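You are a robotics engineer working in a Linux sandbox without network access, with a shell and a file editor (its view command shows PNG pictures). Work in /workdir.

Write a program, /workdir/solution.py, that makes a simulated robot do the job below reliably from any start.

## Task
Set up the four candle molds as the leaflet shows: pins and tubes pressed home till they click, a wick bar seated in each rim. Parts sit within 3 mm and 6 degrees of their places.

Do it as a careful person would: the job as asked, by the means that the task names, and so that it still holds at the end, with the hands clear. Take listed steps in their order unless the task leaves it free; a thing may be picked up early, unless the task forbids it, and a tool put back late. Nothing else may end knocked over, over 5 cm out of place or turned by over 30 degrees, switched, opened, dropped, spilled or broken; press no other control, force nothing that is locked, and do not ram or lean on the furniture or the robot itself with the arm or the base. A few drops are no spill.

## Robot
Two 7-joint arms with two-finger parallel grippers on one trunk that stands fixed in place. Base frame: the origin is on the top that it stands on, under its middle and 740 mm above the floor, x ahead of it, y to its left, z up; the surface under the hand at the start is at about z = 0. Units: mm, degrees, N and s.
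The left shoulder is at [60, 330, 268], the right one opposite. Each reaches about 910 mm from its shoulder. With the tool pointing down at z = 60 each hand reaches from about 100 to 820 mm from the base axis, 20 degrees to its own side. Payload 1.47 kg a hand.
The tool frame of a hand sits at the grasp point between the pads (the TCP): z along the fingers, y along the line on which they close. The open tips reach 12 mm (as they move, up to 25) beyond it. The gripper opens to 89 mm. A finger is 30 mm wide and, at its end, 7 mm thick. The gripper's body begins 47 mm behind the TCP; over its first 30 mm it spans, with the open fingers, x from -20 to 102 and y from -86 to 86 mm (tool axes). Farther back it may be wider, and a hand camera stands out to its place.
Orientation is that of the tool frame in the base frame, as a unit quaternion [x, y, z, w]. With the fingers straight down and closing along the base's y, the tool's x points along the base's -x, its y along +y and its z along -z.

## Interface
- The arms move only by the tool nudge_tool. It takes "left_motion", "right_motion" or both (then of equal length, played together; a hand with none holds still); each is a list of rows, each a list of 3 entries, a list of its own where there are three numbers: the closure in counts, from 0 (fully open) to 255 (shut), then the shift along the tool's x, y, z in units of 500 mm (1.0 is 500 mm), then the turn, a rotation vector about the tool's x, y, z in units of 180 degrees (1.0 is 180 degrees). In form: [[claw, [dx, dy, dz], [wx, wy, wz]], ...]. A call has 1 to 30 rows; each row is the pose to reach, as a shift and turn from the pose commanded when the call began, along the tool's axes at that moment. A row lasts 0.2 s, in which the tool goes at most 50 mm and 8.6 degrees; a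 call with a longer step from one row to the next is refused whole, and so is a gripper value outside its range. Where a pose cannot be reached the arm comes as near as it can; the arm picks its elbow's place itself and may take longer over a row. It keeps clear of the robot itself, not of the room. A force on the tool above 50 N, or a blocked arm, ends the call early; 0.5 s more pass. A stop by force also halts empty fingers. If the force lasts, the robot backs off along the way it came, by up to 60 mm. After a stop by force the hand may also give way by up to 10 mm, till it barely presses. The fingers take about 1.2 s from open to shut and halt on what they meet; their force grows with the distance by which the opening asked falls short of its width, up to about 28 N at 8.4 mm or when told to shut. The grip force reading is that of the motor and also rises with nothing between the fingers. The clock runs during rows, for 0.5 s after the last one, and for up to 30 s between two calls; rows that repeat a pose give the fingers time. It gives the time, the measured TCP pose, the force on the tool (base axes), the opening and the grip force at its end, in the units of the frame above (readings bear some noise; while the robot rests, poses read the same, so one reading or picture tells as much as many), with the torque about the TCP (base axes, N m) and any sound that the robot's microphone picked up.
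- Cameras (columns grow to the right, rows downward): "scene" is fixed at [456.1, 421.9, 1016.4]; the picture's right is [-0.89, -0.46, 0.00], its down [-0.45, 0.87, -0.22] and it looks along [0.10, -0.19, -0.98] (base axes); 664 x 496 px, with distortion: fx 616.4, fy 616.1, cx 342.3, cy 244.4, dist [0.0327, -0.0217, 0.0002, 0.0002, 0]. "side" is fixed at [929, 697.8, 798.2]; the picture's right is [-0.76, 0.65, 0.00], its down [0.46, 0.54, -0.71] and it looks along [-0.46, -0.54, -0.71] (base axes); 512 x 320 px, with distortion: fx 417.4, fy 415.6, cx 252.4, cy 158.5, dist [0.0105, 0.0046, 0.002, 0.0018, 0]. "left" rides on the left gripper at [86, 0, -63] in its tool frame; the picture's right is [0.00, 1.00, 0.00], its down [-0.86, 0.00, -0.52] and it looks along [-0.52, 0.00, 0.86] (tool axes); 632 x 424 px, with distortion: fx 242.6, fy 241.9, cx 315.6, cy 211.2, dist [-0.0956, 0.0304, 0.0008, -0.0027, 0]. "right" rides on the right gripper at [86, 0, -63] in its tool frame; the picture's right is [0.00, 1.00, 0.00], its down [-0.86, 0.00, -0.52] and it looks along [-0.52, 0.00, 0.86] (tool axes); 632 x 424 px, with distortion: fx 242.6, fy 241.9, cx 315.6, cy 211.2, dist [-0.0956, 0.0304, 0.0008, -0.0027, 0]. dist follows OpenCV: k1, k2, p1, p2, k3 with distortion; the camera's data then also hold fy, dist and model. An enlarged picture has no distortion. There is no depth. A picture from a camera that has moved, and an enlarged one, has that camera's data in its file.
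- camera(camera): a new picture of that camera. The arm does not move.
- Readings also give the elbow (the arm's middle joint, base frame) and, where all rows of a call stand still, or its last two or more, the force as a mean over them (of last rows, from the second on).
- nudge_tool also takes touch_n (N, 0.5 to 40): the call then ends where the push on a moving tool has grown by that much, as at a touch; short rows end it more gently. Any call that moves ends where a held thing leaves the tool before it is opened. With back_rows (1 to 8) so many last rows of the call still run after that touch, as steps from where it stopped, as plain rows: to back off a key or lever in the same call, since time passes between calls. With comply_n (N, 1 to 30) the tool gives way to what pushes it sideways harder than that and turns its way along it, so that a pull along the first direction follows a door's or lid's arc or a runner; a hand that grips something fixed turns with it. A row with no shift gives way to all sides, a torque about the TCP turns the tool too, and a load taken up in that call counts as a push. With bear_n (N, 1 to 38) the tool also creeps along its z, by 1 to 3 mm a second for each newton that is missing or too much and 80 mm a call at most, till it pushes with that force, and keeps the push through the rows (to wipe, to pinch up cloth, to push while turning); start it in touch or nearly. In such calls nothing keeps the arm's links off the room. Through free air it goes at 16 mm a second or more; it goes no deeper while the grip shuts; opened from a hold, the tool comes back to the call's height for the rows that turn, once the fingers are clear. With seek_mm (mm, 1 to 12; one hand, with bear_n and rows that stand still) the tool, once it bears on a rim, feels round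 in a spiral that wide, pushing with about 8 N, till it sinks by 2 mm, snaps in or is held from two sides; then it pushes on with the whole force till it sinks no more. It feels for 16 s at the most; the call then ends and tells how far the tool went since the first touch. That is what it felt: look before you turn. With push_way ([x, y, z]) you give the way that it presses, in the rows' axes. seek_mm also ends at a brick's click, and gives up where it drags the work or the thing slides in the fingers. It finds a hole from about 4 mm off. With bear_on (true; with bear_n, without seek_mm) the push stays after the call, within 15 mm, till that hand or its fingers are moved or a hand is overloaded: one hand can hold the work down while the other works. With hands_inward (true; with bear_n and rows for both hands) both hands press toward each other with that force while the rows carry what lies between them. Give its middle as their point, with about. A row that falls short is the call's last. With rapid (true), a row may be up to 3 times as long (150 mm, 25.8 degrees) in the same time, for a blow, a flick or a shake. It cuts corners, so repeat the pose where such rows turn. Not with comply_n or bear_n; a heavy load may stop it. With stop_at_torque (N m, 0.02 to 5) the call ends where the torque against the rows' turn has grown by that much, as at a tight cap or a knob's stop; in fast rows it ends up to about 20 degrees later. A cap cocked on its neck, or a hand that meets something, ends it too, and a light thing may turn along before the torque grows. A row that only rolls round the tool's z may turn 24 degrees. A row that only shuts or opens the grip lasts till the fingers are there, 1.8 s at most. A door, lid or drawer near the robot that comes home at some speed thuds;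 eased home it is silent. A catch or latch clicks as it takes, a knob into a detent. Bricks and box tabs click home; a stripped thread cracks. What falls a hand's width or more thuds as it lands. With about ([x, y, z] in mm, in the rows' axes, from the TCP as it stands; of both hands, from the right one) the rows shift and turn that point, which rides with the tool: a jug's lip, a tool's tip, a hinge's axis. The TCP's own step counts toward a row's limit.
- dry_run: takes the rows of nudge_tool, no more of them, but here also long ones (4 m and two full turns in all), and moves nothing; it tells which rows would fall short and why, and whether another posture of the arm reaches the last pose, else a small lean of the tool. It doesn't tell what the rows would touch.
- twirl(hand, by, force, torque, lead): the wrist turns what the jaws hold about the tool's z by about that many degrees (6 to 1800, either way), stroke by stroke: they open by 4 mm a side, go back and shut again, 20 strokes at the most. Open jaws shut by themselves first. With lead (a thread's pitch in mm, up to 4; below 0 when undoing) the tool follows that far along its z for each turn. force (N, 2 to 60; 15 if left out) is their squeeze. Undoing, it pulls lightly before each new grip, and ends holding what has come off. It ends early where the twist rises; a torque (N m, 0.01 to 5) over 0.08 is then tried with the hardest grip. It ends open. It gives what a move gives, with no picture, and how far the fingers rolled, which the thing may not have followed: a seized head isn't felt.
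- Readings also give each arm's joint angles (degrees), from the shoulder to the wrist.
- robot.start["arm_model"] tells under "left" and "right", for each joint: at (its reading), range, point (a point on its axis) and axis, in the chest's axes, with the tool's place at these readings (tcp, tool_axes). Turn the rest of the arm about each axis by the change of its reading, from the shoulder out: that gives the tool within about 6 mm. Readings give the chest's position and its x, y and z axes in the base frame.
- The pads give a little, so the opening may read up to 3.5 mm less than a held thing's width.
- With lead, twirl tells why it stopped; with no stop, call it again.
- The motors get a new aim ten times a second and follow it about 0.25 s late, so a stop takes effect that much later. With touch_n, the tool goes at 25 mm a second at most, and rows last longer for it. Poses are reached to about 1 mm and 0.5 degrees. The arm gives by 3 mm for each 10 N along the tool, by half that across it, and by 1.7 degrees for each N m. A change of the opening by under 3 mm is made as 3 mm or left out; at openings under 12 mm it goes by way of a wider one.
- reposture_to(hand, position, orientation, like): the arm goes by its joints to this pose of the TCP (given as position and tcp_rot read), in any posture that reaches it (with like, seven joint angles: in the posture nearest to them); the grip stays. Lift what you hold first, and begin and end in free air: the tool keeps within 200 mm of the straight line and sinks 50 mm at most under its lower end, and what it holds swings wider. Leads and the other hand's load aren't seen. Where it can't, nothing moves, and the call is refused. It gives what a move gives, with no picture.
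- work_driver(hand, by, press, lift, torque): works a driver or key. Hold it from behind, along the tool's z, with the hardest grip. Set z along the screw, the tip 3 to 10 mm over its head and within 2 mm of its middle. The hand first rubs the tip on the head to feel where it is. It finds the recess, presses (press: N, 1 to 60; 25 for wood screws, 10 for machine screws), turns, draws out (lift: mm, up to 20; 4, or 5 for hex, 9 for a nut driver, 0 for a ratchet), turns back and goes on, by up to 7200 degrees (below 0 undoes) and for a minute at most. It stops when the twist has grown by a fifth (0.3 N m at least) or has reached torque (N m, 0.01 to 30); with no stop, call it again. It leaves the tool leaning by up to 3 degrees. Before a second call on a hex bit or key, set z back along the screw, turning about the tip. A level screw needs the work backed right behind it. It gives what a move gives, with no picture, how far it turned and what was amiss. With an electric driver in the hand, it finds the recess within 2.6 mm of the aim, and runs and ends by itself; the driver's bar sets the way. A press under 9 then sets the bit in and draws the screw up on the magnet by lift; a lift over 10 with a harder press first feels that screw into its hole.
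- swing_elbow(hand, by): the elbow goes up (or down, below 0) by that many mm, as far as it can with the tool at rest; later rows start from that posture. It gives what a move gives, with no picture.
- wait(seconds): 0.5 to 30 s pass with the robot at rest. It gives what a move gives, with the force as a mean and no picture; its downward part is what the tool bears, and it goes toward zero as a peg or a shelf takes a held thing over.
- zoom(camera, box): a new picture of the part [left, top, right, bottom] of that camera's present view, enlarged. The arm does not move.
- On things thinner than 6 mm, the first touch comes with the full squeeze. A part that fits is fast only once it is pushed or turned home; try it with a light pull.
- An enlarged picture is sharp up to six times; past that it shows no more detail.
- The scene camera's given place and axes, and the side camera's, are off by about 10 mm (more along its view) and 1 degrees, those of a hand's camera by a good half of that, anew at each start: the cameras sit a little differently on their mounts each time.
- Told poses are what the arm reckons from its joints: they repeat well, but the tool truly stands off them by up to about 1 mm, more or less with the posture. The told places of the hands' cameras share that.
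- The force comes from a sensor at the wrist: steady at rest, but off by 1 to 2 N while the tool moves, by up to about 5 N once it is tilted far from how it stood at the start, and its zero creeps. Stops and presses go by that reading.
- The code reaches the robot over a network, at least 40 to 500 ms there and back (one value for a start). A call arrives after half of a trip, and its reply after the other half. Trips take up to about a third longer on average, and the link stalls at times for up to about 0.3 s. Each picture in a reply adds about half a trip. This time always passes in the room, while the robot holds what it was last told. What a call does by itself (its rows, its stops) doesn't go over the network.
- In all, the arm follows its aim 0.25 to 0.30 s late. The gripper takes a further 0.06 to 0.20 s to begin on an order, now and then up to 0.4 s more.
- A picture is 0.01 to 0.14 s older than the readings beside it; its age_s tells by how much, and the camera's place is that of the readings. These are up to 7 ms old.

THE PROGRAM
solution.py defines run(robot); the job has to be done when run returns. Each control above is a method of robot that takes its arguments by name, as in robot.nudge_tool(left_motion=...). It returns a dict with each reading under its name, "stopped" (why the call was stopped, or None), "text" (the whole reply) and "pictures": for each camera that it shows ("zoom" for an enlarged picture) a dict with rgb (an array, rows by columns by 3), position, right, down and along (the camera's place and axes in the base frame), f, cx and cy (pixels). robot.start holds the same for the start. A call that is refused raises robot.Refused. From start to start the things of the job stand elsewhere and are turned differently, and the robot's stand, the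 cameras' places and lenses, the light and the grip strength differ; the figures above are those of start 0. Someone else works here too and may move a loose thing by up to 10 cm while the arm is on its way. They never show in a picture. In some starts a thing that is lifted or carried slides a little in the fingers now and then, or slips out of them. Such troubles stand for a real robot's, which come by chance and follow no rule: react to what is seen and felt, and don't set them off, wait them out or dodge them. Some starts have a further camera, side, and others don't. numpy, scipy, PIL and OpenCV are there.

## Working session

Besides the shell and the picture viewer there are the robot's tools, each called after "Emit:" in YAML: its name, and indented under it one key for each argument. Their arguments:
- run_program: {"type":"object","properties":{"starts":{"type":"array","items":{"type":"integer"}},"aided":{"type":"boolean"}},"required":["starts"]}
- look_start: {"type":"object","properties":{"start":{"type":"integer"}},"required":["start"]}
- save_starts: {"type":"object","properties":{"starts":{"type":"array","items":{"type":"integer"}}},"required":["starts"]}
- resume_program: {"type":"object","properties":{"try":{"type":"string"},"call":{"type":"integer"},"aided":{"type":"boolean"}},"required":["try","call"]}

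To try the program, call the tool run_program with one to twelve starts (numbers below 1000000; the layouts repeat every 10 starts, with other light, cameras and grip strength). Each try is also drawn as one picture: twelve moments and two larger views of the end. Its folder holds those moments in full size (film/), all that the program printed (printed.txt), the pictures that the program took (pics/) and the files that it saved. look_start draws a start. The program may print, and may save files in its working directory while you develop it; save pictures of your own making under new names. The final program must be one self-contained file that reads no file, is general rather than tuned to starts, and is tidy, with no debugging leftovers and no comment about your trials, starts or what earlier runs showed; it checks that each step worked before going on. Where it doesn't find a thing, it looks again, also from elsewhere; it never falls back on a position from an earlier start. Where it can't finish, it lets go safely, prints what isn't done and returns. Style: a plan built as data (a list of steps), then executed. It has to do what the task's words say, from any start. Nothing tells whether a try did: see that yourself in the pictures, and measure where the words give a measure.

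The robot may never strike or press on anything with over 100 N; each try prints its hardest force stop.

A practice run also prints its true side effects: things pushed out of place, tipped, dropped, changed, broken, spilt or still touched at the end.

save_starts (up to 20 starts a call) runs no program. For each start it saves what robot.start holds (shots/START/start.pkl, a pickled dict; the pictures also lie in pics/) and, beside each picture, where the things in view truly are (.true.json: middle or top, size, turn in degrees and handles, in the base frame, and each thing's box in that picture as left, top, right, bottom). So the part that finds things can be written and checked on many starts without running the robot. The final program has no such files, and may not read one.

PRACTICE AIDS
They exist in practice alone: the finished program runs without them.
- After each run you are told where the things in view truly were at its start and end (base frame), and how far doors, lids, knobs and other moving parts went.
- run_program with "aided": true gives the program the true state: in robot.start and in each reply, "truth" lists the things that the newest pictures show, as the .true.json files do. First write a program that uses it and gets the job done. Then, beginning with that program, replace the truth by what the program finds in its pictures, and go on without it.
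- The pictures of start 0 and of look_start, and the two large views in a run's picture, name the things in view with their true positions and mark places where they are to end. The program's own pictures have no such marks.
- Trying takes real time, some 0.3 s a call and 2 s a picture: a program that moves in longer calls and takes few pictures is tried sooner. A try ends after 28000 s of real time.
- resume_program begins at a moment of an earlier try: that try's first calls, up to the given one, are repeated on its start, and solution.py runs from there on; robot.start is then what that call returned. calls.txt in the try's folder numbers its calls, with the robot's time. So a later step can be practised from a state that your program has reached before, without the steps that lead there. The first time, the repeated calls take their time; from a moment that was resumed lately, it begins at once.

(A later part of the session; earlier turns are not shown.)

```bash
cd /workdir && cat dev/src/10_geometry.py dev/src/30_arm.py
```

```text
"""Sets up the four candle molds: pins, tall tubes, short tubes, then wick bars.

Poses are 4 x 4 matrices in the base frame; lengths are mm and angles degrees.
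"""
import itertools
from collections import namedtuple
from contextlib import suppress
from copy import copy
from functools import cached_property

import cv2
import numpy as np
from scipy import ndimage
from scipy.optimize import least_squares
from scipy.spatial.transform import Rotation

RANDOM = np.random.default_rng(1)


class Setback(Exception):
    """An attempt did not work out; the step may look again and retry."""


# ---------------------------------------------------------------- geometry

def frame(position=(0, 0, 0), axes=np.eye(3)):
    pose = np.eye(4)
    pose[:3, :3], pose[:3, 3] = axes, position
    return pose


def shift(x=0.0, y=0.0, z=0.0):
    return frame((x, y, z))


def turn(axis, angle):
    """A turn about x, y or z; an array of angles gives an array of poses."""
    i, j = {"x": (1, 2), "y": (2, 0), "z": (0, 1)}[axis]
    angle = np.radians(angle)
    pose = np.tile(np.eye(4), np.shape(angle) + (1, 1))
    pose[..., i, i] = pose[..., j, j] = np.cos(angle)
    pose[..., j, i] = np.sin(angle)
    pose[..., i, j] = -np.sin(angle)
    return pose


def place(pose, points):
    """The points, given in the pose's frame, in the frame around it."""
    return points @ pose[..., :3, :3].swapaxes(-1, -2) + pose[..., None, :3, 3]


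def displaced(pose, change, axes=np.eye(3)):
    """The pose shifted by change[:3] and turned by change[3:], both along the given axes."""
    change = np.asarray(change, float)
    result = np.tile(pose, change.shape[:-1] + (1, 1))
    spin = Rotation.from_rotvec(change[..., 3:] @ axes.T, degrees=True).as_matrix()
    result[..., :3, :3] = spin @ pose[:3, :3]
    result[..., :3, 3] += change[..., :3] @ axes.T
    return result


def difference(start, end):
    """The shift and the rotation vector, in base axes, that lead from start to end."""
    spin = Rotation.from_matrix(end[:3, :3] @ start[:3, :3].T).as_rotvec(degrees=True)
    return np.r_[end[:3, 3] - start[:3, 3], spin]


def alike(first, second):
    """Whether two poses lie within about 20 mm and 12 degrees of each other."""
    return norm(first[:3, 3] - second[:3, 3]) < 20 and norm(first[:3, :3] - second[:3, :3]) < 0.3


def raised(pose, height):
    return shift(z=height) @ pose


def heading(vector):
    return np.degrees(np.arctan2(vector[1], vector[0]))


def lean(vector):
    """The angle between a unit vector and straight up."""
    return np.degrees(np.arccos(np.clip(vector[2], -1, 1)))


norm = np.linalg.norm
inverse = np.linalg.inv
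UPRIGHT, DOWNWARD = np.eye(4), turn("y", 180)
CORNERS = np.array(list(itertools.product((1, -1), repeat=3)))


class Solid:
    """A box, or a cylinder along its z, with a round bore along its z if one is given."""

    def __init__(self, pose, half, cylinder=False, bore=0.0):
        self.pose, self.half = pose, np.array(half, float)
        self.cylinder, self.bore = cylinder, bore

    def at(self, pose):
        return Solid(pose @ self.pose, self.half, self.cylinder, self.bore)

    def grown(self, growth):
        return Solid(self.pose, self.half + growth, self.cylinder)

    def local(self, points):
        return (points - self.pose[:3, 3]) @ self.pose[:3, :3]

    @cached_property
    def top(self):
        x, y, z = np.abs(self.pose[2, :3]) * self.half
        return self.pose[2, 3] + z + (np.hypot(x, y) if self.cylinder else x + y)

    @property
    def bottom(self):
        return 2 * self.pose[2, 3] - self.top

    def distance(self, points):
        """The signed distance of the points from the surface."""
        x, y, z = np.moveaxis(np.abs(self.local(points)), -1, 0)
        if self.cylinder:
            x = np.hypot(x, y) - self.half[0]
            y = np.minimum(x, 0)
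        else:
            x, y = x - self.half[0], y - self.half[1]
        z = z - self.half[2]
        outside = np.sqrt(np.maximum(x, 0) ** 2 + np.maximum(y, 0) ** 2 + np.maximum(z, 0) ** 2)
        return outside + np.minimum(np.maximum(np.maximum(x, y), z), 0)

    def hides(self, points, eye, growth=0.0):
        """Which of the points the solid hides from the eye."""
        start, half = self.local(points), np.maximum(self.half + growth, 0.01)
        way = self.local(eye) - start + 1e-9
        near, far = (-half * np.sign(way) - start) / way, (half * np.sign(way) - start) / way
        near, far = np.maximum(near.max(-1), 0), np.minimum(far.min(-1), 1)
        if self.cylinder:
            square = (way[..., :2] ** 2).sum(-1)
            closest = np.clip(-(start[..., :2] * way[..., :2]).sum(-1) / square, near, far)
            return (near < far) & (norm(start[..., :2] + closest[..., None] * way[..., :2], axis=-1) < half[0])
        return near < far

    def edges(self, eye, spacing):
        """Points on the edges and on the outline seen from the eye, with their directions."""
        points, ways = [], []

        def line(middle, axis):
            count = max(2, round(2 * self.half[axis] / spacing))
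            along = ((np.arange(count) + 0.5) / count * 2 - 1) * self.half[axis]
            ways.append(np.tile(np.eye(3)[axis], (count, 1)))
            points.append(middle + along[:, None] * ways[-1])

        def circle(radius, z):
            angle = np.linspace(0, 2 * np.pi, max(10, round(2 * np.pi * radius / spacing)), endpoint=False)
            points.append(np.c_[radius * np.cos(angle), radius * np.sin(angle), z + 0 * angle])
            ways.append(np.c_[-np.sin(angle), np.cos(angle), 0 * angle])

        eye, radius = self.local(eye), self.half[0]
        if self.bore:
            circle(self.bore, np.copysign(self.half[2], eye[2]))
        if self.cylinder:
            circle(radius, self.half[2])
            circle(radius, -self.half[2])
            if np.hypot(*eye[:2]) > radius:
                for side in (1, -1):
                    angle = np.arctan2(eye[1], eye[0]) + side * np.arccos(radius / np.hypot(*eye[:2]))
                    line(radius * np.array([np.cos(angle), np.sin(angle), 0]), 2)
        else:
            for axis, a, b in itertools.product(range(3), (1, -1), (1, -1)):
                line(self.half * np.roll([0, a, b], axis), axis)
        return place(self.pose, np.vstack(points)), np.vstack(ways) @ self.pose[:3, :3].T


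def box(middle, size, bore=0.0):
    return Solid(frame(middle), np.divide(size, 2), bore=bore)


def cylinder(radius, low, high, x=0.0, y=0.0, bore=0.0):
    return Solid(shift(x, y, (low + high) / 2), (radius, radius, (high - low) / 2), True, bore)


# ---------------------------------------------------------------- the kit

class Shape:
    """What a thing looks like: its solids, and how densely its edges are sampled."""

    def __init__(self, name, spacing, *solids):
        self.name, self.spacing, self.solids = name, spacing, solids
        self.length = 2 * solids[0].half[2]


class Thing:
    """A shape at a pose. slot is the mold that a part is in; a lost part has to be looked for.

    refused are the molds that did not take it. Once a tube has been overturned, its z is the end that belongs up.
    """

    def __init__(self, shape, pose, lost=False):
        self.shape, self.pose, self.slot, self.lost = shape, pose, None, lost
        self.refused, self.overturned = set(), 0

    def follow(self, found):
        """Moves to where the thing was found. What is known of a tube's ends holds unless it has tumbled."""
        along = found.pose[:3, 2] @ self.pose[:3, 2]
        if found.shape is not self.shape or abs(along) < 0.7 or norm(found.middle - self.middle) > 110:
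            self.refused, self.overturned = set(), 0
        self.shape, self.pose = found.shape, found.pose @ (DOWNWARD if along < 0 and found.shape in TUBES else UPRIGHT)

    @property
    def middle(self):
        return self.pose[:3, 3]

    @property
    def solids(self):
        return [solid.at(self.pose) for solid in self.shape.solids]

    @property
    def corners(self):
        return np.vstack([place(solid.pose, CORNERS * solid.half) for solid in self.solids])


MAT_TOP, PLATE_TOP, BASE_TOP, PIN_TOP = 8.0, 24.0, 36.0, 139.0
SLOTS = (-117.0, -39.0, 39.0, 117.0)
PIN_HOLES = [(u, -84.0) for u in (-215.0, -255.0, -295.0, -335.0)]
TUBE_RADIUS, BAR_WIDTH = 23.0, 18.0

PIN = Shape("wick pin", 4, cylinder(2, -57.5, 57.5))
TALL = Shape("tall tube", 4, cylinder(TUBE_RADIUS, -45, 45, bore=20))
SHORT = Shape("short tube", 4, cylinder(TUBE_RADIUS, -30, 30, bore=20))
BAR = Shape("wick bar", 2.5, box((0, 0, 2), (56, BAR_WIDTH, 10), bore=3), box((0, 0, -5), (36, BAR_WIDTH, 4)))
BASE = Shape("base", 3, cylinder(19, PLATE_TOP, BASE_TOP, bore=4.5))
RACK = Shape("rack", 7, *(cylinder(19, PLATE_TOP + 0.3, BASE_TOP, x=u) for u in SLOTS),
             box((0, 0, 16), (320, 90, 16)))
BOARD = Shape("board", 12, box((0, 0, 4), (760, 300, MAT_TOP)), box((-275, -84, 21), (160, 30, 26)))
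LEAFLET = Shape("leaflet", 12, Solid(shift(0, 28.5, 132.5) @ turn("x", 27), (210, 1.5, 149)))
TUBES = (TALL, SHORT)


# ---------------------------------------------------------------- the arm's model

LOWEST = np.array([-175.0, -116, -175, -3, -175, -95, -175])
HIGHEST = np.array([175.0, 118, 175, 181, 175, 178, 175])
EASY_POSTURE = np.array([0.0, 0, 0, 90, 0, 70, 0])
LINK_OFFSETS = np.array([[0, 0, 0], [0, 0, 0], [52.5, 0, 293], [-77.5, 0, 342.5],
                         [0, 0, 0], [-76, 0, 97], [0, 0, 149.8]])
# Balls that cover the left arm's links: joint, x, y, z, radius. The right arm is its mirror image.
UPPER_ARM = [(0, 0, 0, -205, 60), (0, 0, 0, -135, 58), (0, 0, 0, -65, 60), (0, 0, 5, 0, 58),
             (1, 0, -45, 0, 56), (1, 0, -84, 0, 52), (1, 0, -86, 60, 46), (1, 0, -75, 115, 46),
             (1, 0, 0, 55, 60), (1, 0, 0, 100, 60), (1, 0, 0, 145, 60),
             (2, 0, 0, 195, 58), (2, 25, -5, 245, 54), (2, 52.5, -10, 293, 54)]
FOREARM = [(3, 0, 30, 0, 48), (3, 0, 68, 0, 46), (3, -35, 68, 45, 44), (3, -65, 62, 90, 44), (3, -38, 0, 52, 48),
           (3, -77.5, 5, 105, 48), (4, 0, 0, -170, 46), (4, 0, 15, -115, 46)]
WRIST = [(4, 0, 0, -60, 44), (4, 0, 58, -55, 34), (4, 0, 55, 0, 42),
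         (5, 0, -5, 0, 44), (5, -40, 0, 0, 44), (5, -76, 0, -20, 46), (5, -76, 0, 30, 44), (5, -76, 0, 85, 46)]
LINK_BALLS = np.array(UPPER_ARM + FOREARM + WRIST)
FINGER_BALLS = 12


def fingertip(opening):
    """How far the tips reach beyond the TCP."""
    return float(np.interp(opening, [0, 25, 46, 60, 75, 89], [24.3, 24.5, 23, 20.5, 17, 12]))


def hand_balls(opening, closed=None):
    """Balls that cover the gripper, in the tool frame, pads first; with the tips as long as they get in closing."""
    tip, half = fingertip(closed or opening), opening / 2
    pads = [ball for x, y in itertools.product((1, -1), (1, -1)) for ball in (
        (11 * x, y * (half + 4.5), tip - 4.5, 4.7), (8 * x, y * (half + 8), tip - 17, 8.5),
        (8 * x, y * (half + 8), tip - 33, 8.5))]
    body = [ball for y in (1, -1) for ball in (
        (0, y * (half + 14), tip - 52, 16), (0, y * (half / 2 + 47), tip - 80, 19),
        (0, y * 22, -82, 34), (0, y * 22, -120, 36))]
    return np.array(pads + body + [(-45, 0, -98, 24), (96, 0, -85, 27), (55, 0, -112, 15)])


def hand_solids(opening):
    """What of the gripper gets into its own camera's view, in the tool frame."""
    tip, half = fingertip(opening), opening / 2
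    fingers = [solid for y in (1, -1) for solid in (
        box((0, y * (half + 5), tip - 21), (32, 10, 44)), box((0, y * (half + 10), tip - 30), (30, 16, 46)),
        box((0, y * (half + 22), tip - 62), (32, 34, 48)), box((0, y * (half / 2 + 45), tip - 80), (34, 56, 44)))]
    return fingers + [box((0, 0, -100), (60, 120, 108))]


def load_balls(shape, grip, count=5):
    """Balls that cover a held part, in the tool frame."""
    half = shape.solids[0].half
    axis, radius = (0, 10.0) if shape is BAR else (2, half[0] + 2)
    along = np.linspace(-1, 1, count)[:, None] * (half[axis] - 0.4 * radius) * np.eye(3)[axis]
    return np.c_[place(grip, along), np.full(count, radius)]


def gap(balls, radii, obstacles):
    """The least distance between each set of balls and the obstacles, counted up to 60 mm."""
    least = np.full(balls.shape[:-1], 60.0)
    radii = np.broadcast_to(radii, least.shape)
    bottom = balls[..., 2] - radii
    for solid in obstacles:
        low = bottom < solid.top + 30
        least[low] = np.minimum(least[low], solid.distance(balls[low]) - radii[low])
    return least.min(-1)


class Arm:
    """The kinematics of one arm. Postures are arrays of seven joint readings."""

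    def __init__(self, side):
        self.outward = 1 if side == "left" else -1
        self.shoulder = np.array([60.0, 330.0 * self.outward, 268.0])
        self.signs = np.array([-1.0, 1, -1, 1, -1, 1, -1]) if side == "left" else np.ones(7)

    def frames(self, postures):
        """The frames of the seven joints, then the tool's."""
        angles, pose, frames = np.asarray(postures) * self.signs, frame(self.shoulder), []
        for joint, offset in enumerate(LINK_OFFSETS):
            frames.append(pose @ turn("zy"[joint % 2], angles[..., joint]))
            pose = frames[-1] @ frame(offset)
        return np.stack(frames + [pose @ turn("z", 180)], -3)

    def tool(self, postures):
        return self.frames(postures)[..., 7, :, :]

    def postures(self, pose):
        """The postures that put the tool at a pose, for each few degrees of the last joint."""
        last = np.arange(-171.0, 172, 3) * self.signs[6]
        wrist = pose @ turn("z", 180) @ frame(-LINK_OFFSETS[6]) @ turn("z", -last) @ frame(-LINK_OFFSETS[5])
        reach = wrist[:, :3, 3] - self.shoulder
        upper, lower = LINK_OFFSETS[2], LINK_OFFSETS[3]
        bend = ((reach ** 2).sum(1) - upper @ upper - lower @ lower) / (2 * norm(upper) * norm(lower))
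        near = np.abs(bend) <= 1
        last, wrist, reach = last[near], wrist[near, :3, :3], reach[near]
        fourth = np.degrees(np.arccos(bend[near]) + np.arctan2(*upper[::2]) - np.arctan2(*lower[::2]))
        span = upper + turn("y", fourth)[:, :3, :3] @ lower
        slant = np.degrees(np.arctan2(span[:, 0], span[:, 2]))
        reach = reach / norm(reach, axis=1, keepdims=True)
        hinge = (wrist[:, :, 1] * reach).sum(1)
        across = wrist[:, :, 1] - hinge[:, None] * reach
        size = norm(across, axis=1) + 1e-9
        across, swing = across / size[:, None], -hinge / (np.tan(np.radians(fourth - slant)) * size)
        found = []
        for elbow, shoulder in itertools.product((1, -1), (1, -1)):
            sideways = elbow * np.sqrt(np.clip(1 - swing ** 2, 0, 1))
            x = swing[:, None] * across + sideways[:, None] * np.cross(reach, across)
            third = np.stack([x, np.cross(reach, x), reach], -1) @ turn("y", -slant)[:, :3, :3]
            rest = (third @ turn("y", fourth)[:, :3, :3]).swapaxes(1, 2) @ wrist
            angles = np.degrees([
                np.arctan2(shoulder * third[:, 1, 2], shoulder * third[:, 0, 2]),
                shoulder * np.arccos(np.clip(third[:, 2, 2], -1, 1)),
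                np.arctan2(shoulder * third[:, 2, 1], -shoulder * third[:, 2, 0]), np.radians(fourth),
                np.arctan2(-rest[:, 0, 1], rest[:, 1, 1]), np.arctan2(-rest[:, 2, 0], rest[:, 2, 2]),
                np.radians(last)]).T * self.signs
            found.append(angles[np.abs(swing) <= 1])
        found = np.vstack(found)
        return found[self.slack(found) > 0]

    @staticmethod
    def slack(postures):
        """How far the postures stay from the joints' limits, and from an elbow folded shut."""
        return np.minimum(np.minimum(postures - LOWEST, HIGHEST - postures).min(-1) - 4, 168 - postures[..., 3])

    def follow(self, postures, pose, steps=4):
        """The postures that a straight move of the tool to a pose ends in, and which of them get there."""
        for left in [*range(steps, 0, -1), 1, 1]:
            frames = self.frames(postures)
            tool, axes = frames[:, 7], np.stack([frames[:, j, :3, 2 - j % 2] for j in range(7)], 1)
            axes = axes * self.signs[:, None]
            jacobian = np.concatenate([np.cross(axes, tool[:, None, :3, 3] - frames[:, :7, :3, 3]), axes * 200], 2)
            spin = Rotation.from_matrix(pose[..., :3, :3] @ tool[:, :3, :3].swapaxes(1, 2)).as_rotvec()
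            error = np.c_[pose[..., :3, 3] - tool[:, :3, 3], spin * 200]
            effort = np.linalg.solve(jacobian.swapaxes(1, 2) @ jacobian + np.eye(6), error[..., None] / left)
            postures = postures + np.degrees(jacobian @ effort)[..., 0]
        return postures, (norm(error, axis=1) < 1) & (self.slack(postures) > 0)

    def balls(self, postures, tool_balls):
        frames = self.frames(postures)
        links = frames[..., LINK_BALLS[:, 0].astype(int), :3, :]
        offsets = LINK_BALLS[:, 1:4] * (1, self.outward, 1)
        centres = np.einsum("...ij,...j->...i", links[..., :3], offsets) + links[..., 3]
        return (np.concatenate([centres, place(frames[..., 7, :, :], tool_balls[:, :3])], -2),
                np.r_[LINK_BALLS[:, 4], tool_balls[:, 3]])

    def clearance(self, postures, tool_balls, obstacles):
        """The room to spare, after a margin that is widest for the forearm and none for the pads."""
        balls, radii = self.balls(postures, tool_balls)
        elbow, wrist, tool, body = np.cumsum([len(UPPER_ARM), len(FOREARM), len(WRIST), FINGER_BALLS])
        margins = np.repeat([4, 10, 0, 4], np.diff([0, elbow, tool, body, len(radii)]))
        room = gap(balls[..., 4:, :], (radii + margins)[4:], obstacles)
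        for inner, outer in ((slice(0, elbow), slice(wrist + 1, None)), (slice(elbow, wrist - 1), slice(body, None))):
            apart = norm(balls[..., inner, None, :] - balls[..., None, outer, :], axis=-1)
            room = np.minimum(room, (apart - radii[inner, None] - radii[outer] - 12).min((-1, -2)))
        return room

    def swing(self, posture, obstacles):
        """The range through which the first joint can turn before the shoulder's housing meets something."""
        angles = np.arange(-180.0, 181, 3)
        balls, radii = self.balls(np.outer(np.r_[posture[0], angles], np.eye(7)[0]), np.zeros((0, 4)))
        room = gap(balls[:, 4:6], radii[4:6] + 20, obstacles)
        blocked = angles[room[1:] < min(room[0] - 3, 0)]
        return blocked[blocked < posture[0]].max(initial=-180), blocked[blocked > posture[0]].min(initial=180)

    def route(self, start, end, tool_balls, obstacles):
        """Postures that lead from start to end with straight, free lines between them."""
        ends = np.array([start, end])
        allowed = self.clearance(ends, tool_balls, obstacles) - 3

        def stretch(origin, target):
            """The postures along a line for as long as it is free, and whether that is all of it."""
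            postures = np.linspace(origin, target, int(np.abs(target - origin).max() / 2) + 2)
            away = np.abs(postures[:, None] - ends).max(2)
            least = np.minimum((allowed + 0.15 * away).min(1), 10)
            blocked = self.clearance(postures, tool_balls, obstacles) < least
            return (postures[:blocked.argmax()], False) if blocked.any() else (postures, True)

        def grow(tree, target):
            path = tree[norm([path[-1] - target for path in tree], axis=1).argmin()]
            postures, arrived = stretch(path[-1], target)
            tree += [path + [posture] for posture in postures[:0:-8][::-1]]
            return tree[-1], arrived

        if stretch(start, end)[1]:
            return [end]
        trees = [[start]], [[end]]
        for attempt in range(700):
            which = attempt % 2
            if attempt < 8:
                target = self.follow(ends[[which]], raised(self.tool(ends[which]), 30 + 25 * attempt), 8)[0][0]
            else:
                target = start + RANDOM.random() * (end - start) + RANDOM.normal(size=7) * min(10 + attempt / 2, 70)
            near, _ = grow(trees[which], np.clip(target, LOWEST + 5, HIGHEST - (5, 5, 5, 14, 5, 5, 5)))
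            far, joined = grow(trees[1 - which], near[-1])
            if joined:
                break
        else:
            raise Setback("no free way for the arm")
        path = (near + far[-2::-1])[::1 - 2 * which]
        for _ in range(4):
            dense = np.vstack([np.linspace(a, b, 5)[:-1] for a, b in zip(path, path[1:])] + [end])[::-1]
            path, index = [dense[0]], 0
            while index < len(dense) - 1:
                index = next((later for later in range(len(dense) - 1, index + 1, -1)
                              if stretch(dense[index], dense[later])[1]), index + 1)
                path.append(dense[index])
            end = path[-1]
        return path[1:]
```

```bash
cd /workdir && cat dev/src/40_hand.py dev/src/45_grasps.py
```

```text
# ---------------------------------------------------------------- moving and sensing

class Link:
    """The robot, with its latest readings and a count of the clicks that it has heard."""

    def __init__(self, robot):
        self.robot, self.readings, self.clicks = robot, robot.start, 0

    def call(self, control, **arguments):
        reply = getattr(self.robot, control)(**arguments)
        if "left_position" in reply:
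            self.readings = reply
        heard = [line for line in reply["text"].splitlines() if line.startswith("heard")]
        self.clicks += any("snap" in line or "click" in line for line in heard)
        return reply


class Hand:
    """One arm with its gripper and camera. load is the held part and grip its pose in the tool frame."""

    def __init__(self, link, side):
        self.link, self.side, self.arm = link, side, Arm(side)
        self.claw, self.load, self.grip, self.grasp = 0, None, None, None
        picture = link.robot.start["pictures"][side]
        self.first_view = View(picture)
        self.mount = inverse(self.pose) @ self.first_view.told
        self.fix, self.calibrated = np.eye(4), False

    def reading(self, name):
        return np.array(self.link.readings[f"{self.side}_{name}"], float)

    @property
    def pose(self):
        return frame(self.reading("position"), Rotation.from_quat(self.reading("tcp_rot")).as_matrix())

    @property
    def posture(self):
        return self.reading("joint angles")

    @property
    def opening(self):
        return float(self.reading("gripper_width"))

    def tool_balls(self):
        balls = hand_balls(self.opening)
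        return np.vstack([balls, load_balls(self.load.shape, self.grip)]) if self.load else balls

    def body(self):
        """The whole arm as cubes, for the other arm to avoid and for cameras to ignore."""
        centres, radii = self.arm.balls(self.posture, self.tool_balls()[FINGER_BALLS:])
        return [box(centre, [1.8 * radius] * 3) for centre, radius in zip(centres, radii)]

    def checked(self, reply):
        """Raises if the held part is gone or the hand ran into something; tells whether the call was stopped."""
        if self.load:
            self.load.pose = self.pose @ self.grip
            if self.opening < {PIN: 2.5, BAR: 8}.get(self.load.shape, 40):
                self.load.lost, self.load = True, None
                raise Setback("the part slipped out of the fingers")
        return bool(reply["stopped"])

    def nudge(self, change, step=20.0, rest=1, **options):
        """Shifts and turns the tool by a change given in base axes; tells whether it was stopped."""
        axes = self.pose[:3, :3]
        offset, spin = change[:3] @ axes, change[3:] @ axes
        count = int(np.clip(np.ceil(max(norm(offset) / step, norm(spin) / 6)), 1, 30 - rest))
        rows = [[self.claw, (offset * share / 500).tolist(), (spin * share / 180).tolist()]
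                for share in np.minimum(np.arange(1, count + rest + 1) / count, 1)]
        try:
            return self.checked(self.link.call("nudge_tool", **{f"{self.side}_motion": rows}, **options))
        except self.link.robot.Refused as refusal:
            raise Setback(f"a move was refused: {refusal}") from None

    def move(self, pose, step=20.0):
        """A straight move through free air."""
        for attempt in range(3):
            stopped = self.nudge(difference(self.pose, pose), step)
            if stopped and norm(self.reading("wrist_force")) > 15:
                break
            if not stopped and (attempt or norm(difference(self.pose, pose)[:3]) < 4):
                return
        raise Setback("the hand met something on its way")

    def settle(self, pose, within=0.3):
        """Takes out what the joints' friction leaves of the way to a pose."""
        for _ in range(4):
            error = difference(self.pose, pose)
            if norm(error[:2]) < within and abs(error[2]) < 1 and norm(error[3:]) < 0.3:
                return
            self.nudge(error, rest=2)

    def feel(self, pose, force=5.0, step=5.0):
        """A straight move that ends at a touch; tells whether it touched."""
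        return self.nudge(difference(self.pose, pose), step, touch_n=force)

    def bear(self, force):
        """Pushes along the fingers with a force, giving way sideways so that nothing is shoved aside."""
        self.nudge(np.zeros(6), rest=4, bear_n=force, comply_n=1)

    def set_opening(self, width):
        self.claw = round(np.interp(width, [0, 6, 18.9, 32.8, 44, 57.1, 72.1, 88.7],
                                    [255, 240, 200, 160, 128, 90, 50, 0]))
        for _ in range(2):
            if abs(self.opening - width) < 1.5 or not self.nudge(np.zeros(6), rest=0):
                return

    def release(self, width):
        part, self.load = self.load, None
        self.set_opening(width)
        return part

    def travel(self, end, obstacles):
        """Goes to a posture by the joints, in legs short enough for the arm to take them straight."""
        for corner in self.arm.route(self.posture, end, self.tool_balls(), obstacles):
            start = self.posture
            count = int(np.abs(corner - start).max() / 45) + 1
            for posture in np.linspace(start, corner, count + 1)[1:]:
                self.leg(posture)

    def leg(self, posture):
        pose, way = self.arm.tool(posture), np.abs(posture - self.posture).max()
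        if way < 0.5:
            return
        try:
            reply = self.link.call("reposture_to", hand=self.side, position=pose[:3, 3].tolist(), like=posture.tolist(),
                                   orientation=Rotation.from_matrix(pose[:3, :3]).as_quat().tolist())
        except self.link.robot.Refused:
            if way < 12:
                return self.move(pose)
            self.leg((self.posture + posture) / 2)
            if np.abs(posture - self.posture).max() > 0.8 * way:
                raise Setback("the arm does not take the planned way") from None
            return self.leg(posture)
        if self.checked(reply) and norm(difference(self.pose, pose)[:3]) > 5:
            raise Setback("the arm met something on its way")

    def look(self, around=None, margin=12.0):
        """A picture from rest; given points, an enlarged one of the part that holds them."""
        self.checked(self.link.call("wait", seconds=0.5))
        if around is None:
            picture = self.link.call("camera", camera=self.side)["pictures"][self.side]
        else:
            picture = self.link.call("zoom", camera=self.side, box=self.window(around, margin))["pictures"]["zoom"]
        view = View(picture, self.fix, [solid.at(self.pose) for solid in hand_solids(self.opening)])
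        view.tool, view.told = self.pose, self.pose @ self.mount
        return view

    def window(self, points, margin):
        lens = self.first_view
        pixels = lens.project(place(lens.told @ inverse(self.pose @ self.mount @ self.fix), points))
        low, high = pixels.min(0) - margin, pixels.max(0) + margin
        half = np.clip(((high - low) / lens.size).max(), 0.2, 1) * lens.size / 2
        middle = np.clip((low + high) / 2, half, lens.size - half)
        return np.r_[np.ceil(middle - half), np.floor(middle + half)].astype(int).tolist()

    def gauge_load(self, view):
        """Corrects the grip by where a view shows the held part, which may have slid between the pads."""
        shape, expected = self.load.shape, view.tool @ self.grip
        if shape is PIN:
            x, y = tip_slip(view, expected)
            log('tip', round(x, 1), round(y, 1))
            self.grip = shift(y=y) @ turn("y", np.degrees(x / 107)) @ self.grip
            return
        pose, score = max((fit(shape, expected, [view], [4 * wide, 1, 3 * wide, 0.7, 4 * wide, 0.7],
                               axes=view.tool[:3, :3]) for wide in (1, 2.5)), key=lambda result: result[1])
        log('in hand', (difference(expected, pose).reshape(2, 3) @ view.tool[:3, :3]).ravel(), round(score, 2))
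        if score > 0.35:
            self.grip = inverse(view.tool) @ pose


# ---------------------------------------------------------------- ways to take hold

# grip is the part's pose in the tool frame once the fingers are shut, widths the range that they then read.
# attitude is how the part can be put down again; with a direct grasp it can go straight into a mold.
Grasp = namedtuple("Grasp", "cost pose balls opening widths grip attitude direct")


def hang(shape, grip, attitude, balls):
    """How far the part, and how far the hand, reach below the part's middle in an attitude."""
    part = -min(solid.at(attitude).bottom for solid in shape.solids)
    return part, (balls[:, 3] - place(attitude @ inverse(grip), balls[:, :3])[:, 2]).max()


def top_grasps(part):
    """Grasps on a standing pin or tube."""
    rod = part.pose @ turn("x", 180 * (part.pose[2, 2] < 0))
    top = part.shape.length / 2
    if part.shape is PIN:
        ways = [(0, 24, (2.5, 6), shift(z=top - 8))]
    else:
        ways = [(cost, opening, (43, 49), shift(z=top + 11.5)) for cost, opening in ((0, 68), (1, 56))]
        ways += [(2 + abs(tilt) / 30, 68, (43, 49), shift(z=top - 14) @ turn("y", tilt) @ shift(z=13))
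                 for tilt in (25, -25, 45, 60)]
    for cost, opening, widths, way in ways:
        balls = hand_balls(opening, widths[1])
        for yaw in range(0, 360, 15):
            yield Grasp(cost, rod @ turn("z", yaw) @ way @ DOWNWARD, balls, opening, widths,
                        inverse(way @ DOWNWARD), turn("y", -55 * (part.shape is PIN)), cost < 2)


def slanted_holds(shape):
    """Holds on a tube that lies along x: cost, place along it, tool pose there, grip, and whether it can stand."""
    half = shape.length / 2
    for (tilt, flip), offset, roll in itertools.product(
            [(52, 0), (44, 0), (60, 0), (66, 0), (36, 180), (28, 180), (20, 180), (20, 0), (0, 0)],
            (0, half - 24, half - 12, half - 4, 24 - half), (0, 15, -15)):
        way = turn("x", roll) @ turn("y", tilt) @ DOWNWARD @ turn("z", flip) @ shift(z=-13)
        grip = inverse(shift(offset) @ way) @ turn("y", 90)
        below, hand_below = hang(shape, grip, UPRIGHT, hand_balls(70, 46))
        stands = tilt + flip > 25 and hand_below < below - 5
        yield abs(tilt - 52) / 16 + abs(offset) / 20 + abs(roll) / 12 + 4 * (not stands), offset, way, grip, stands


def tube_grasps(part):
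    """Grasps on a lying tube: across it to stand it up, and by the ends of a short one to fetch it from afar."""
    level = frame(part.middle, level_axes(part))
    for (cost, offset, way, grip, stands), end, (skew, opening) in itertools.product(
            slanted_holds(part.shape), (0, 180),
            [(0, 70), (0, 58), (12, 78), (-12, 78), (24, 88), (-24, 88), (36, 88), (-36, 88)]):
        cost, attitude = cost + skew ** 2 / 160 + (opening < 60), UPRIGHT if stands else turn("y", 90)
        if end and part.overturned:
            cost, grip, attitude = cost + 8 * stands, grip @ DOWNWARD, turn("y", 270)
        yield Grasp(cost, level @ turn("z", end) @ shift(offset) @ turn("z", skew) @ way, hand_balls(opening, 46),
                    opening, (43, 49), grip, attitude, False)
    if part.shape is SHORT:
        for end, skew, tilt, back, opening in itertools.product(
                (90, 270), (0, 7, -7), range(-44, 69, 4), (10, 17, 24, 31), (86, 76)):
            way = turn("y", tilt) @ DOWNWARD @ shift(z=-back)
            yield Grasp(4 + abs(skew) / 7 + abs(tilt - 30) / 40 + (back - 10) / 7 + (opening < 80) / 2,
                        level @ turn("z", end + skew) @ way, hand_balls(opening, 60), opening, (56, 64),
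                        inverse(level @ turn("z", end) @ way) @ part.pose, frame(axes=part.pose[:3, :3]), False)


def laying_grasps(part):
    """Grasps on a tube that stands on the wrong end: slanted ones to lay it down, else ones to move it."""
    balls = hand_balls(70, 46)
    for cost, _, _, grip, stands in slanted_holds(part.shape):
        for yaw in range(0, 360 * stands, 20):
            yield Grasp(cost, part.pose @ DOWNWARD @ turn("z", yaw) @ inverse(grip), balls, 70, (43, 49),
                        grip @ DOWNWARD, turn("y", 270), False)
    for grasp in top_grasps(part):
        yield upside_down(grasp)._replace(cost=grasp.cost + 6)


def upside_down(grasp):
    return grasp._replace(grip=grasp.grip @ DOWNWARD, attitude=grasp.attitude @ DOWNWARD, direct=False)


def pin_grasps(part):
    """Grasps across a fallen pin, with the camera on the side of its head."""
    level = frame(part.middle, level_axes(part))
    for offset, beyond, opening in itertools.product((32, 15, 45, 0, -15), (8, 4, 0, -1.5), (18, 11)):
        pose = level @ shift(offset, 0, fingertip(opening) - beyond) @ turn("x", 180)
        yield Grasp(abs(offset - 32) / 20 - beyond / 10 + (opening < 15) / 2, pose, hand_balls(opening), opening,
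                    (2.5, 6), inverse(pose) @ part.pose, frame(axes=part.pose[:3, :3]), True)


def side_grasps(part):
    """Grasps across a bar that lies plug down. Those that are rolled against it make it follow the pads."""
    for flip, tilt, roll, along, height, opening in itertools.product(
            (0, 180), (0, 15, -15, 30, -30), (0, 18, -18), (0, 16, -16), (0, 2.5), (34, 25)):
        way = turn("z", flip) @ shift(along) @ turn("y", tilt) @ shift(z=24.3 + height + abs(tilt) / 6) @ DOWNWARD
        direct = not (tilt or roll or along)
        cost = (0 if direct else 2) + abs(tilt) / 20 + abs(roll) / 6 + abs(along) / 20 + height / 2 + (opening < 30)
        yield Grasp(cost, part.pose @ turn("x", roll) @ way, hand_balls(opening), opening, (16, 20), inverse(way),
                    UPRIGHT, direct)


def bar_grasps(part):
    """Grasps on a bar: across it, and by the ends to turn it plug down or to get it out of a tight place."""
    level = frame(part.middle, level_axes(part))
    _, across, up = part.pose[:3, 2] @ level[:3, :3]
    roll = np.degrees(np.arctan2(-across, up))
    if abs(roll) < 40:
        yield from side_grasps(part)
    swing = np.clip(roll, -80, 80)
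    attitude, height = turn("x", roll - swing), part.middle[2] - min(solid.bottom for solid in part.solids)
    for flip, slant, aside, spare, opening in itertools.product(
            (0, 180), (0, 10, -10, 22, -22, 35, -35), (0, 8, -8, 12, -12), (2.5, 5, 8), (74, 65)):
        tilt = np.radians(swing * 0.44 + slant)
        depth = (height - spare - 15 * abs(np.sin(tilt)) + aside * np.sin(tilt)) / np.cos(tilt)
        pose = (level @ turn("x", np.degrees(tilt)) @ shift(0, aside, fingertip(56) - depth)
                @ turn("z", 90 + flip) @ DOWNWARD)
        grip, balls = inverse(pose) @ part.pose, hand_balls(opening, 56)
        below, hand_below = hang(BAR, grip, attitude, balls)
        if depth > -4.5 and hand_below < below + 7:
            yield Grasp(3 + abs(slant) / 12 + abs(aside) / 10 + spare / 5 + (opening < 70), pose, balls, opening,
                        (53, 59), grip, attitude, False)


def grasps(part):
    if standing(part):
        return list(laying_grasps(part) if part.overturned and part.pose[2, 2] < 0 else top_grasps(part))
    return list({PIN: pin_grasps, BAR: bar_grasps}.get(part.shape, tube_grasps)(part))
```

```bash
cd /workdir && cat dev/src/50_bench.py dev/src/90_run.py; cat dev/t38.py dev/t35.py dev/off.py
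```

```text
# ---------------------------------------------------------------- the bench

SURROUNDINGS = [box((0, 0, -500), (6000, 6000, 1000)), cylinder(70, 0, 1200), box((-540, 0, 100), (1000, 3000, 200))]
LIKELY = 0.46


class Bench:
    """What the robot knows of the things on the table, and how it gets about among them."""

    def __init__(self, robot):
        self.link = Link(robot)
        self.hands = [Hand(self.link, side) for side in ("left", "right")]
        self.board = self.rack = self.leaflet = self.table = self.main = self.latest = None
        self.parts = [Thing(shape, np.eye(4), lost=True) for shape in (PIN,) * 4 + TUBES * 2 + (BAR,) * 4]
        self.charted, self.unseen, self.misses = False, [box((900, 0, 140), (1300, 2400, 280))], []

    def other(self, hand):
        return self.hands[hand is self.hands[0]]

    def lost(self, *shapes):
        return [part for part in self.parts if part.lost and (part.shape in shapes or not shapes)]

    def inside(self, slot, *shapes):
        return next((part for part in self.parts if part.slot == slot and part.shape in shapes), None)

    def seat(self, shape, slot):
        """Where a part of a shape belongs in a mold."""
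        height = self.inside(slot, *TUBES).shape.length + 3 if shape is BAR else shape.length / 2
        return self.rack.pose @ shift(SLOTS[slot], 0, PLATE_TOP + height)

    def molds(self):
        """The room that the finished molds take."""
        return [solid.at(self.rack.pose) for u, tube in zip(SLOTS, (SHORT, TALL, TALL, SHORT))
                for solid in (cylinder(28, 0, PLATE_TOP + tube.length + 10, u), cylinder(4, 0, PIN_TOP, u))]

    def solids(self, *ignored):
        """The solids of the furniture of the job and of all parts but the ignored and the held."""
        if not self.board:
            return []
        ignored += tuple(hand.load for hand in self.hands)
        things = [self.board, self.rack] + [part for part in self.parts if part not in ignored and not part.lost]
        return [solid for thing in things for solid in thing.solids] + self.leaflet.solids

    def obstacles(self, hand, *ignored):
        solids = self.solids(*ignored)
        if solids:
            solids[-1] = solids[-1].grown(4 if self.charted else 20)
        if solids and (self.lost() or not self.charted):
            solids.append(box((0, 0, 70), (860, 400, 140)).at(self.board.pose))
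        near = [cube for cube in self.other(hand).body() if norm(cube.pose[:3, 3] - hand.arm.shoulder) < 1000]
        return SURROUNDINGS + self.unseen + solids + near

    def reaches(self, hand, options, obstacles, hover=0.0, enough=6):
        """Yields, best first, the options (cost, tool pose, tool balls, ...) that the hand can come down to from
        hover above them, each with the posture up there."""
        arm, now, found = hand.arm, hand.posture, []
        low, high = arm.swing(now, obstacles)
        for option in sorted(options, key=lambda option: option[0]):
            cost, pose, balls = option[:3]
            while len(found) >= enough or found and cost > found[0][0]:
                yield found.pop(0)[1:]
            postures = arm.postures(pose)
            postures = postures[(low < postures[:, 0]) & (postures[:, 0] < high)]
            if not len(postures) or gap(place(pose, balls[:, :3]), balls[:, 3], obstacles) < 1:
                continue
            effort = (norm((postures - now) * (1, 1, 1, 1, 0.8, 0.8, 0.5), axis=1) / 100
                      + norm((postures - EASY_POSTURE) * (0.6, 0.3, 0.6, 0, 0.6, 0.3, 0.2), axis=1) / 100
                      + np.maximum(20 - arm.slack(postures), 0) / 15)
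            order = np.argsort(effort)
            order = np.r_[order[:24], order[24::4]]
            postures, effort = postures[order], effort[order]
            room = arm.clearance(postures, balls, obstacles)
            postures, effort, room = postures[room > 1], effort[room > 1], room[room > 1]
            if hover and len(postures):
                for height in (hover / 2, hover):
                    postures, reached = arm.follow(postures, raised(pose, height), 2)
                    above = np.where(reached, arm.clearance(postures, balls, obstacles), -1)
                    room = np.minimum(room, above)
                effort = effort + np.maximum(20 - above, 0) / 20
            if (room > 1).any():
                total = np.where(room > 1, cost + effort + np.maximum(8 - room, 0) / 8, np.inf)
                found = sorted(found + [(total.min(), option, postures[total.argmin()])], key=lambda entry: entry[0])
        yield from (entry[1:] for entry in found)

    def reach(self, *arguments, **options):
        return next(self.reaches(*arguments, **options), None)

    def go(self, hand, posture):
        """Brings a hand to a posture, after the other hand has made way."""
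        self.park(self.other(hand))
        hand.travel(posture, self.obstacles(hand))

    def park(self, hand):
        posture = np.array([65 * hand.arm.outward, -35, 0, 125, 0, 90, 0]) * hand.arm.signs
        if np.abs(hand.posture - posture).max() > 10:
            hand.travel(posture, self.obstacles(hand))

    def view_from(self, hand, point, distance, wanted):
        """Points a hand's camera at a point. wanted(tilt, bearing) is the cost of looking from that side."""
        balls, options = hand.tool_balls() if hand.load else hand_balls(88), []
        for tilt, bearing, farther in itertools.product((-25, -10, 5, 20, 35), range(0, 360, 15), (0, 50, 110)):
            camera = frame(point) @ turn("z", bearing + 90) @ turn("x", 180 + tilt) @ shift(z=-distance - farther)
            if not any(solid.hides(point[None], camera[:3, 3], 10)[0] for solid in self.leaflet.solids):
                pose = camera @ turn("x", -8) @ inverse(hand.mount)
                options.append((wanted(tilt, bearing) + farther / 70, pose, balls, tilt, bearing))
        self.park(self.other(hand))
        choice = self.reach(hand, options, [solid.grown(12) for solid in self.obstacles(hand)], enough=12)
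        if not choice:
            raise Setback("no place to look from")
        self.go(hand, choice[1])
        if not hand.load:
            hand.set_opening(88)
        return choice[0][3:]

    def find_layout(self):
        """The rough layout from the first pictures, or from new ones with the arms out of the way."""
        pictures = self.link.robot.start["pictures"]
        for attempt in range(2 if self.board else 0, 3):
            if attempt:
                for hand in self.hands:
                    self.park(hand) if attempt > 1 else hand.move(raised(hand.pose, 120))
                pictures = {name: self.link.call("camera", camera=name)["pictures"][name] for name in pictures}
            views = []
            for name, picture in pictures.items():
                blockers = [solid for hand in self.hands for solid in (
                    [solid.at(hand.pose) for solid in hand_solids(hand.opening)] if name == hand.side else hand.body())]
                views.append(View(picture, blockers=blockers))
            layout = find_layout(views)
            if layout:
                self.board, self.rack, self.leaflet = map(Thing, (BOARD, RACK, LEAFLET), layout)
                self.main = self.main or min(self.hands, key=lambda hand: norm(hand.arm.shoulder - self.rack.middle))
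                self.unseen = []
                return
        raise Setback("the work board is not in sight")

    def overview(self):
        """Pictures of the whole board from high up, and a slanting one of the pins in their block."""
        views = []
        for u, v, distance, tilt in ((260, 20, 380, 0), (0, 20, 380, 0), (-260, 20, 380, 0), (-275, -84, 280, 35)):
            views += self.views_of(self.main, (self.board.pose @ shift(u, v))[:3, 3], distance, [tilt])
        return views

    def views_of(self, hand, point, distance, tilts):
        """Pictures of a point, at about those tilts and each from another side."""
        views, sides = [], []
        for tilt_wanted in tilts:
            def wanted(tilt, bearing):
                apart = min([abs((bearing - side + 180) % 360 - 180) for side in sides] + [75])
                return abs(tilt - tilt_wanted) / 15 - apart / 15

            sides.append(self.view_from(hand, point, distance, wanted)[1])
            views.append(hand.look())
        return views

    def gauge_camera(self, hand, views=()):
        """Looks at the rack from several sides to learn where it is and how the camera truly sits on the hand."""
        views = [*views, *self.views_of(hand, self.rack.middle + (0, 0, BASE_TOP), 200, (5, 35, -25, 35, 5, -25))]
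        seated = [part for part in self.parts if part.slot is not None]
        built = Shape("rack", RACK.spacing, *RACK.solids, *(
            solid.at(inverse(self.rack.pose) @ self.seat(part.shape, part.slot))
            for part in seated for solid in part.shape.solids))
        hand.fix, self.rack.pose = calibrate(views, built, self.rack.pose)
        hand.calibrated = True
        for part in seated:
            part.pose = self.seat(part.shape, part.slot)
        return views

    def survey(self):
        """Finds the board, the rack, the leaflet and the parts."""
        self.charted = False
        self.find_layout()
        views = self.gauge_camera(self.main, self.overview())
        board, rack, leaflet = self.board, self.rack, self.leaflet
        board.pose, _ = fit(BOARD, rack.pose @ shift(y=50), views, [6, 6, 0, 0, 0, 1.5], rack.solids + leaflet.solids)
        rough, _ = face_fit(views, "grey", LEAFLET.solids[0], [leaflet.pose] * 8, [15, 15, 0, 0, 0, 3])
        leaflet.pose, _ = fit(LEAFLET, rough, views, [5, 5, 0, 0, 0, 1])
        self.table, self.charted = self.table or table_top(views, board.pose), True
        for part in self.parts:
            if part.slot is None and all(part is not hand.load for hand in self.hands):
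                part.pose, part.lost = board.pose, True
        self.claim(views, board.pose, (480, 240), False)
        log(show(board), show(rack), show(leaflet), self.main.side, 'fix', difference(np.eye(4), self.main.fix).round(2).tolist())

    def berths(self, family):
        """The holes and molds in which parts of a family may rest without being seated."""
        if PIN in family:
            poses = [self.board.pose @ shift(u, v, MAT_TOP + PIN.length / 2) for u, v in PIN_HOLES]
            poses += [self.seat(PIN, slot) @ shift(z=-52) @ way @ shift(z=53) for slot in range(4)
                      if not self.inside(slot, PIN) for way in (UPRIGHT, *turn("z", range(0, 360, 60)) @ turn("y", 6))]
            known = [part.middle for part in self.parts if part.shape is PIN and not part.lost]
            return [Thing(PIN, pose) for pose in poses if all(norm(pose[:3, 3] - middle) > 15 for middle in known)]
        below = TUBES if BAR in family else (PIN,)
        slots = [slot for slot in range(4) if self.inside(slot, *below) and not self.inside(slot, *family)]
        ways = [turn("z", yaw) for yaw in range(0, 180, 20)] if BAR in family else [shift(z=1), shift(z=12)]
        return [Thing(shape, self.seat(shape, slot) @ way) for shape in family for slot in slots for way in ways]

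    def claim(self, views, area, half, fallen):
        """Takes what the views show in a rectangle for the parts that are lost, which may have fallen on others."""
        for family in ((PIN,), TUBES, (BAR,)):
            lost = self.lost(*family)
            if lost:
                patch = Patch(views, area, half, self.solids(), self.table)
                found = patch.detect(family if fallen or PIN not in family else (), 16 if family is TUBES else 7,
                                     self.berths(family), (MAT_TOP, PLATE_TOP + 4)[:1 + fallen])
                known = [solid.grown(2) for part in self.parts if part.shape in family and not part.lost
                         for solid in part.solids]
                found = [(thing, score * min(patch.witnesses(thing, known) / 2, 1)) for thing, score in found]
                for part, (thing, score) in zip(lost, sorted(found, key=lambda item: -item[1])):
                    log('claim', show(thing), round(score, 2))
                    part.follow(thing)
                    part.lost = score < LIKELY

    def recheck(self, views, spot):
        """Gives up the loose parts near a spot that the views no longer show in their places."""
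        for part in self.parts:
            if part.slot is None and not part.lost and part.shape is not PIN and norm(part.middle[:2] - spot) < 190:
                twin, others = copy(part), self.solids(part)
                if len(outlines(part.shape, part.pose, views, others)) > 1:
                    score = Patch(views, shift(*spot), (0, 0), others).fitted(twin)
                    log('recheck', show(twin), round(score, 2), twin.middle - part.middle)
                    part.lost = score < LIKELY or norm(twin.middle - part.middle) > 8

    def search(self):
        """Looks for the lost parts: where they were last or seem to be, then all over the table."""
        sweep = [(self.board.pose @ shift(u, v))[:3, 3] for v in (70, -130) for u in (0, 200, -200, 380, -380)]
        visited = []
        while self.lost():
            spots = [spot[:2] for spot in [part.middle for part in self.lost()] * (len(visited) < 12) + sweep
                     if all(norm(spot[:2] - other) > 60 for other in visited)]
            if not spots:
                raise Setback(f"a {self.lost()[0].shape.name} is nowhere to be seen")
            visited.append(spots[0])
            with suppress(Setback):
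                views = self.views_of(self.main, np.r_[spots[0], MAT_TOP], 280, (10, 30))
                self.recheck(views, spots[0])
                self.claim(views, shift(*spots[0]), (190, 190), True)

    def locate(self, hand, part):
        """Takes a close look at a part from where the hand is."""
        patch = Patch([hand.look(part.corners, 25)], shift(*part.middle[:2]), (70, 70), self.solids(part), self.table)
        family = {PIN: (), BAR: (BAR,)}.get(part.shape, TUBES)
        for thing, score in patch.detect(family, 2, [Thing(part.shape, part.pose)]):
            log('locate', show(thing), round(score, 2), 'moved', thing.middle - part.middle)
            if score > LIKELY and norm(thing.middle - part.middle) < 45:
                return part.follow(thing)
        part.lost = True
        raise Setback(f"the {part.shape.name} is not where it was")


# Each step: what it achieves, the action, and the action's arguments (a shape and the molds that are to get one).
PLAN = [
    ("survey the work board", Job.survey, ()),
    ("find all parts", Job.search, ()),
    ("make all parts reachable", Job.clear, ()),
    *[(f"press pin {count} home", Job.fill, (PIN, (3, 2, 1, 0))) for count in (1, 2, 3, 4)],
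    *[(f"press tall tube {count} home", Job.fill, (TALL, (1, 2))) for count in (1, 2)],
    *[(f"press short tube {count} home", Job.fill, (SHORT, (0, 3))) for count in (1, 2)],
    *[(f"seat wick bar {count}", Job.fill, (BAR, (3, 2, 1, 0))) for count in (1, 2, 3, 4)],
    ("check the finished molds", Job.review, ()),
]


def run(robot):
    job = Job(robot)
    for index, (_, action, arguments) in enumerate(PLAN):
        setback = job.perform(action, arguments)
        if setback:
            print(f"Stopped because {setback}. Not done: {'; '.join(step[0] for step in PLAN[index:])}.")
            break
    else:
        print("All four molds are set up.")
    job.withdraw()
from off import *
np.set_printoptions(precision=0,suppress=True,linewidth=170)
rng=np.random.default_rng(0)
for i in map(int,sys.argv[1:]):
  j=bench(i); h=j.main; p=min(j.loose(*TUBES),key=lambda p:-norm(p.middle-h.arm.shoulder)); P=p.pose; L=j.leaflet.pose; print(i,p.shape.name,p.middle)
  others=[o for o in j.loose(PIN,*TUBES,BAR) if o is not p]
  for k in range(5):
    p.pose=displaced(P,rng.normal(size=6)*(1.5,1.5,1,0,0,1)*(k>0)); j.leaflet.pose=displaced(L,rng.normal(size=6)*(3,3,0,0,0,.5)*(k>0))
    for O in (j.obstacles(h),j.obstacles(h,*others),j.obstacles(h,*others)+j.molds()):
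        c=j.reach(h,grasps(p),O,HOVER)
        if c:
            q=h.arm.follow(c[1][None],c[0].pose)[0][0]; b,r=h.arm.balls(q,hand_balls(80))
            print(f'  c{c[0].cost:.1f}',c[1],round((j.leaflet.solids[0].distance(b)-r).min()),end='')
        else: print('  NONE',end='')
    print()
from off import *
np.set_printoptions(precision=0,suppress=True,linewidth=170)
for i in map(int,sys.argv[1:]):
    j=bench(i); h=j.main; out=[]
    for p in j.loose(PIN,*TUBES,BAR):
        c=j.reach(h,grasps(p),j.obstacles(h),HOVER)
        if not c: out.append(f'NONE {p.shape.name}{p.middle}')
        elif c[0].cost>2.5: out.append(f'{p.shape.name[:5]}{p.middle[:2]} c{c[0].cost:.1f}'+(str(c[1]) if norm(p.middle-h.arm.shoulder)>850 else ''))
    print(i,*out)
from fake import *
sol.log=lambda *a:None
def bench(i,built=0):
    f=Fake(i); j=Job(f); T=truthof(i); one=lambda n:[t for t in T if t['name']==n][0]
    at=lambda t,z=0:shift(*t['centre'][:2],z)@turn('z',t['yaw'])
    r,b,l=one('mold rack'),one('work board'),one('candle mold leaflet')
    R=at(r); 
    if (inverse(R)@at(b))[1,3]<0: R=R@turn('z',180)
    L=at(l)
    if (inverse(L)@R)[1,3]<0: L=L@turn('z',180)
    j.rack,j.board,j.leaflet=Thing(RACK,R),Thing(BOARD,R@shift(y=50)),Thing(LEAFLET,L)
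    j.main=min(j.hands,key=lambda h:norm(h.arm.shoulder-R[:3,3])); j.unseen=[]; j.charted=True; j.parts=[]
    for t in T:
        n=t['name']; P=at(t,t['centre'][2])
        if 'pin' in n: j.parts.append(Thing(PIN,P))
        if 'tube' in n: j.parts.append(Thing(TALL if 'tall' in n else SHORT,P@turn('x',90)))
        if 'bar' in n: j.parts.append(Thing(BAR,P@turn('x',t['tilt'])))
    for n,P in pickle.load(open('/workdir/dev/fitted.pkl','rb'))[i%10]:
        p=min(j.parts,key=lambda p:norm(p.middle-P[:3,3]))
        if p.shape.name==n and norm(p.middle-P[:3,3])<12 and (p.shape is BAR and lean(p.pose[:3,2])>1 or p.shape is not BAR and p.middle[2]<30.5): p.pose=P
    for h in j.hands:
        h.calibrated=True; f.setq(h.side,np.array([65*h.arm.outward,-35,0,125,0,90,0])*h.arm.signs)
    j.link.readings=f.o
    for shape,slots in [(PIN,(0,1,2,3)),(TALL,(1,2)),(SHORT,(0,3))][:built]:
        for p,s in zip(j.loose(shape),slots): p.pose=j.seat(shape,s); p.slot=s
    return j
```

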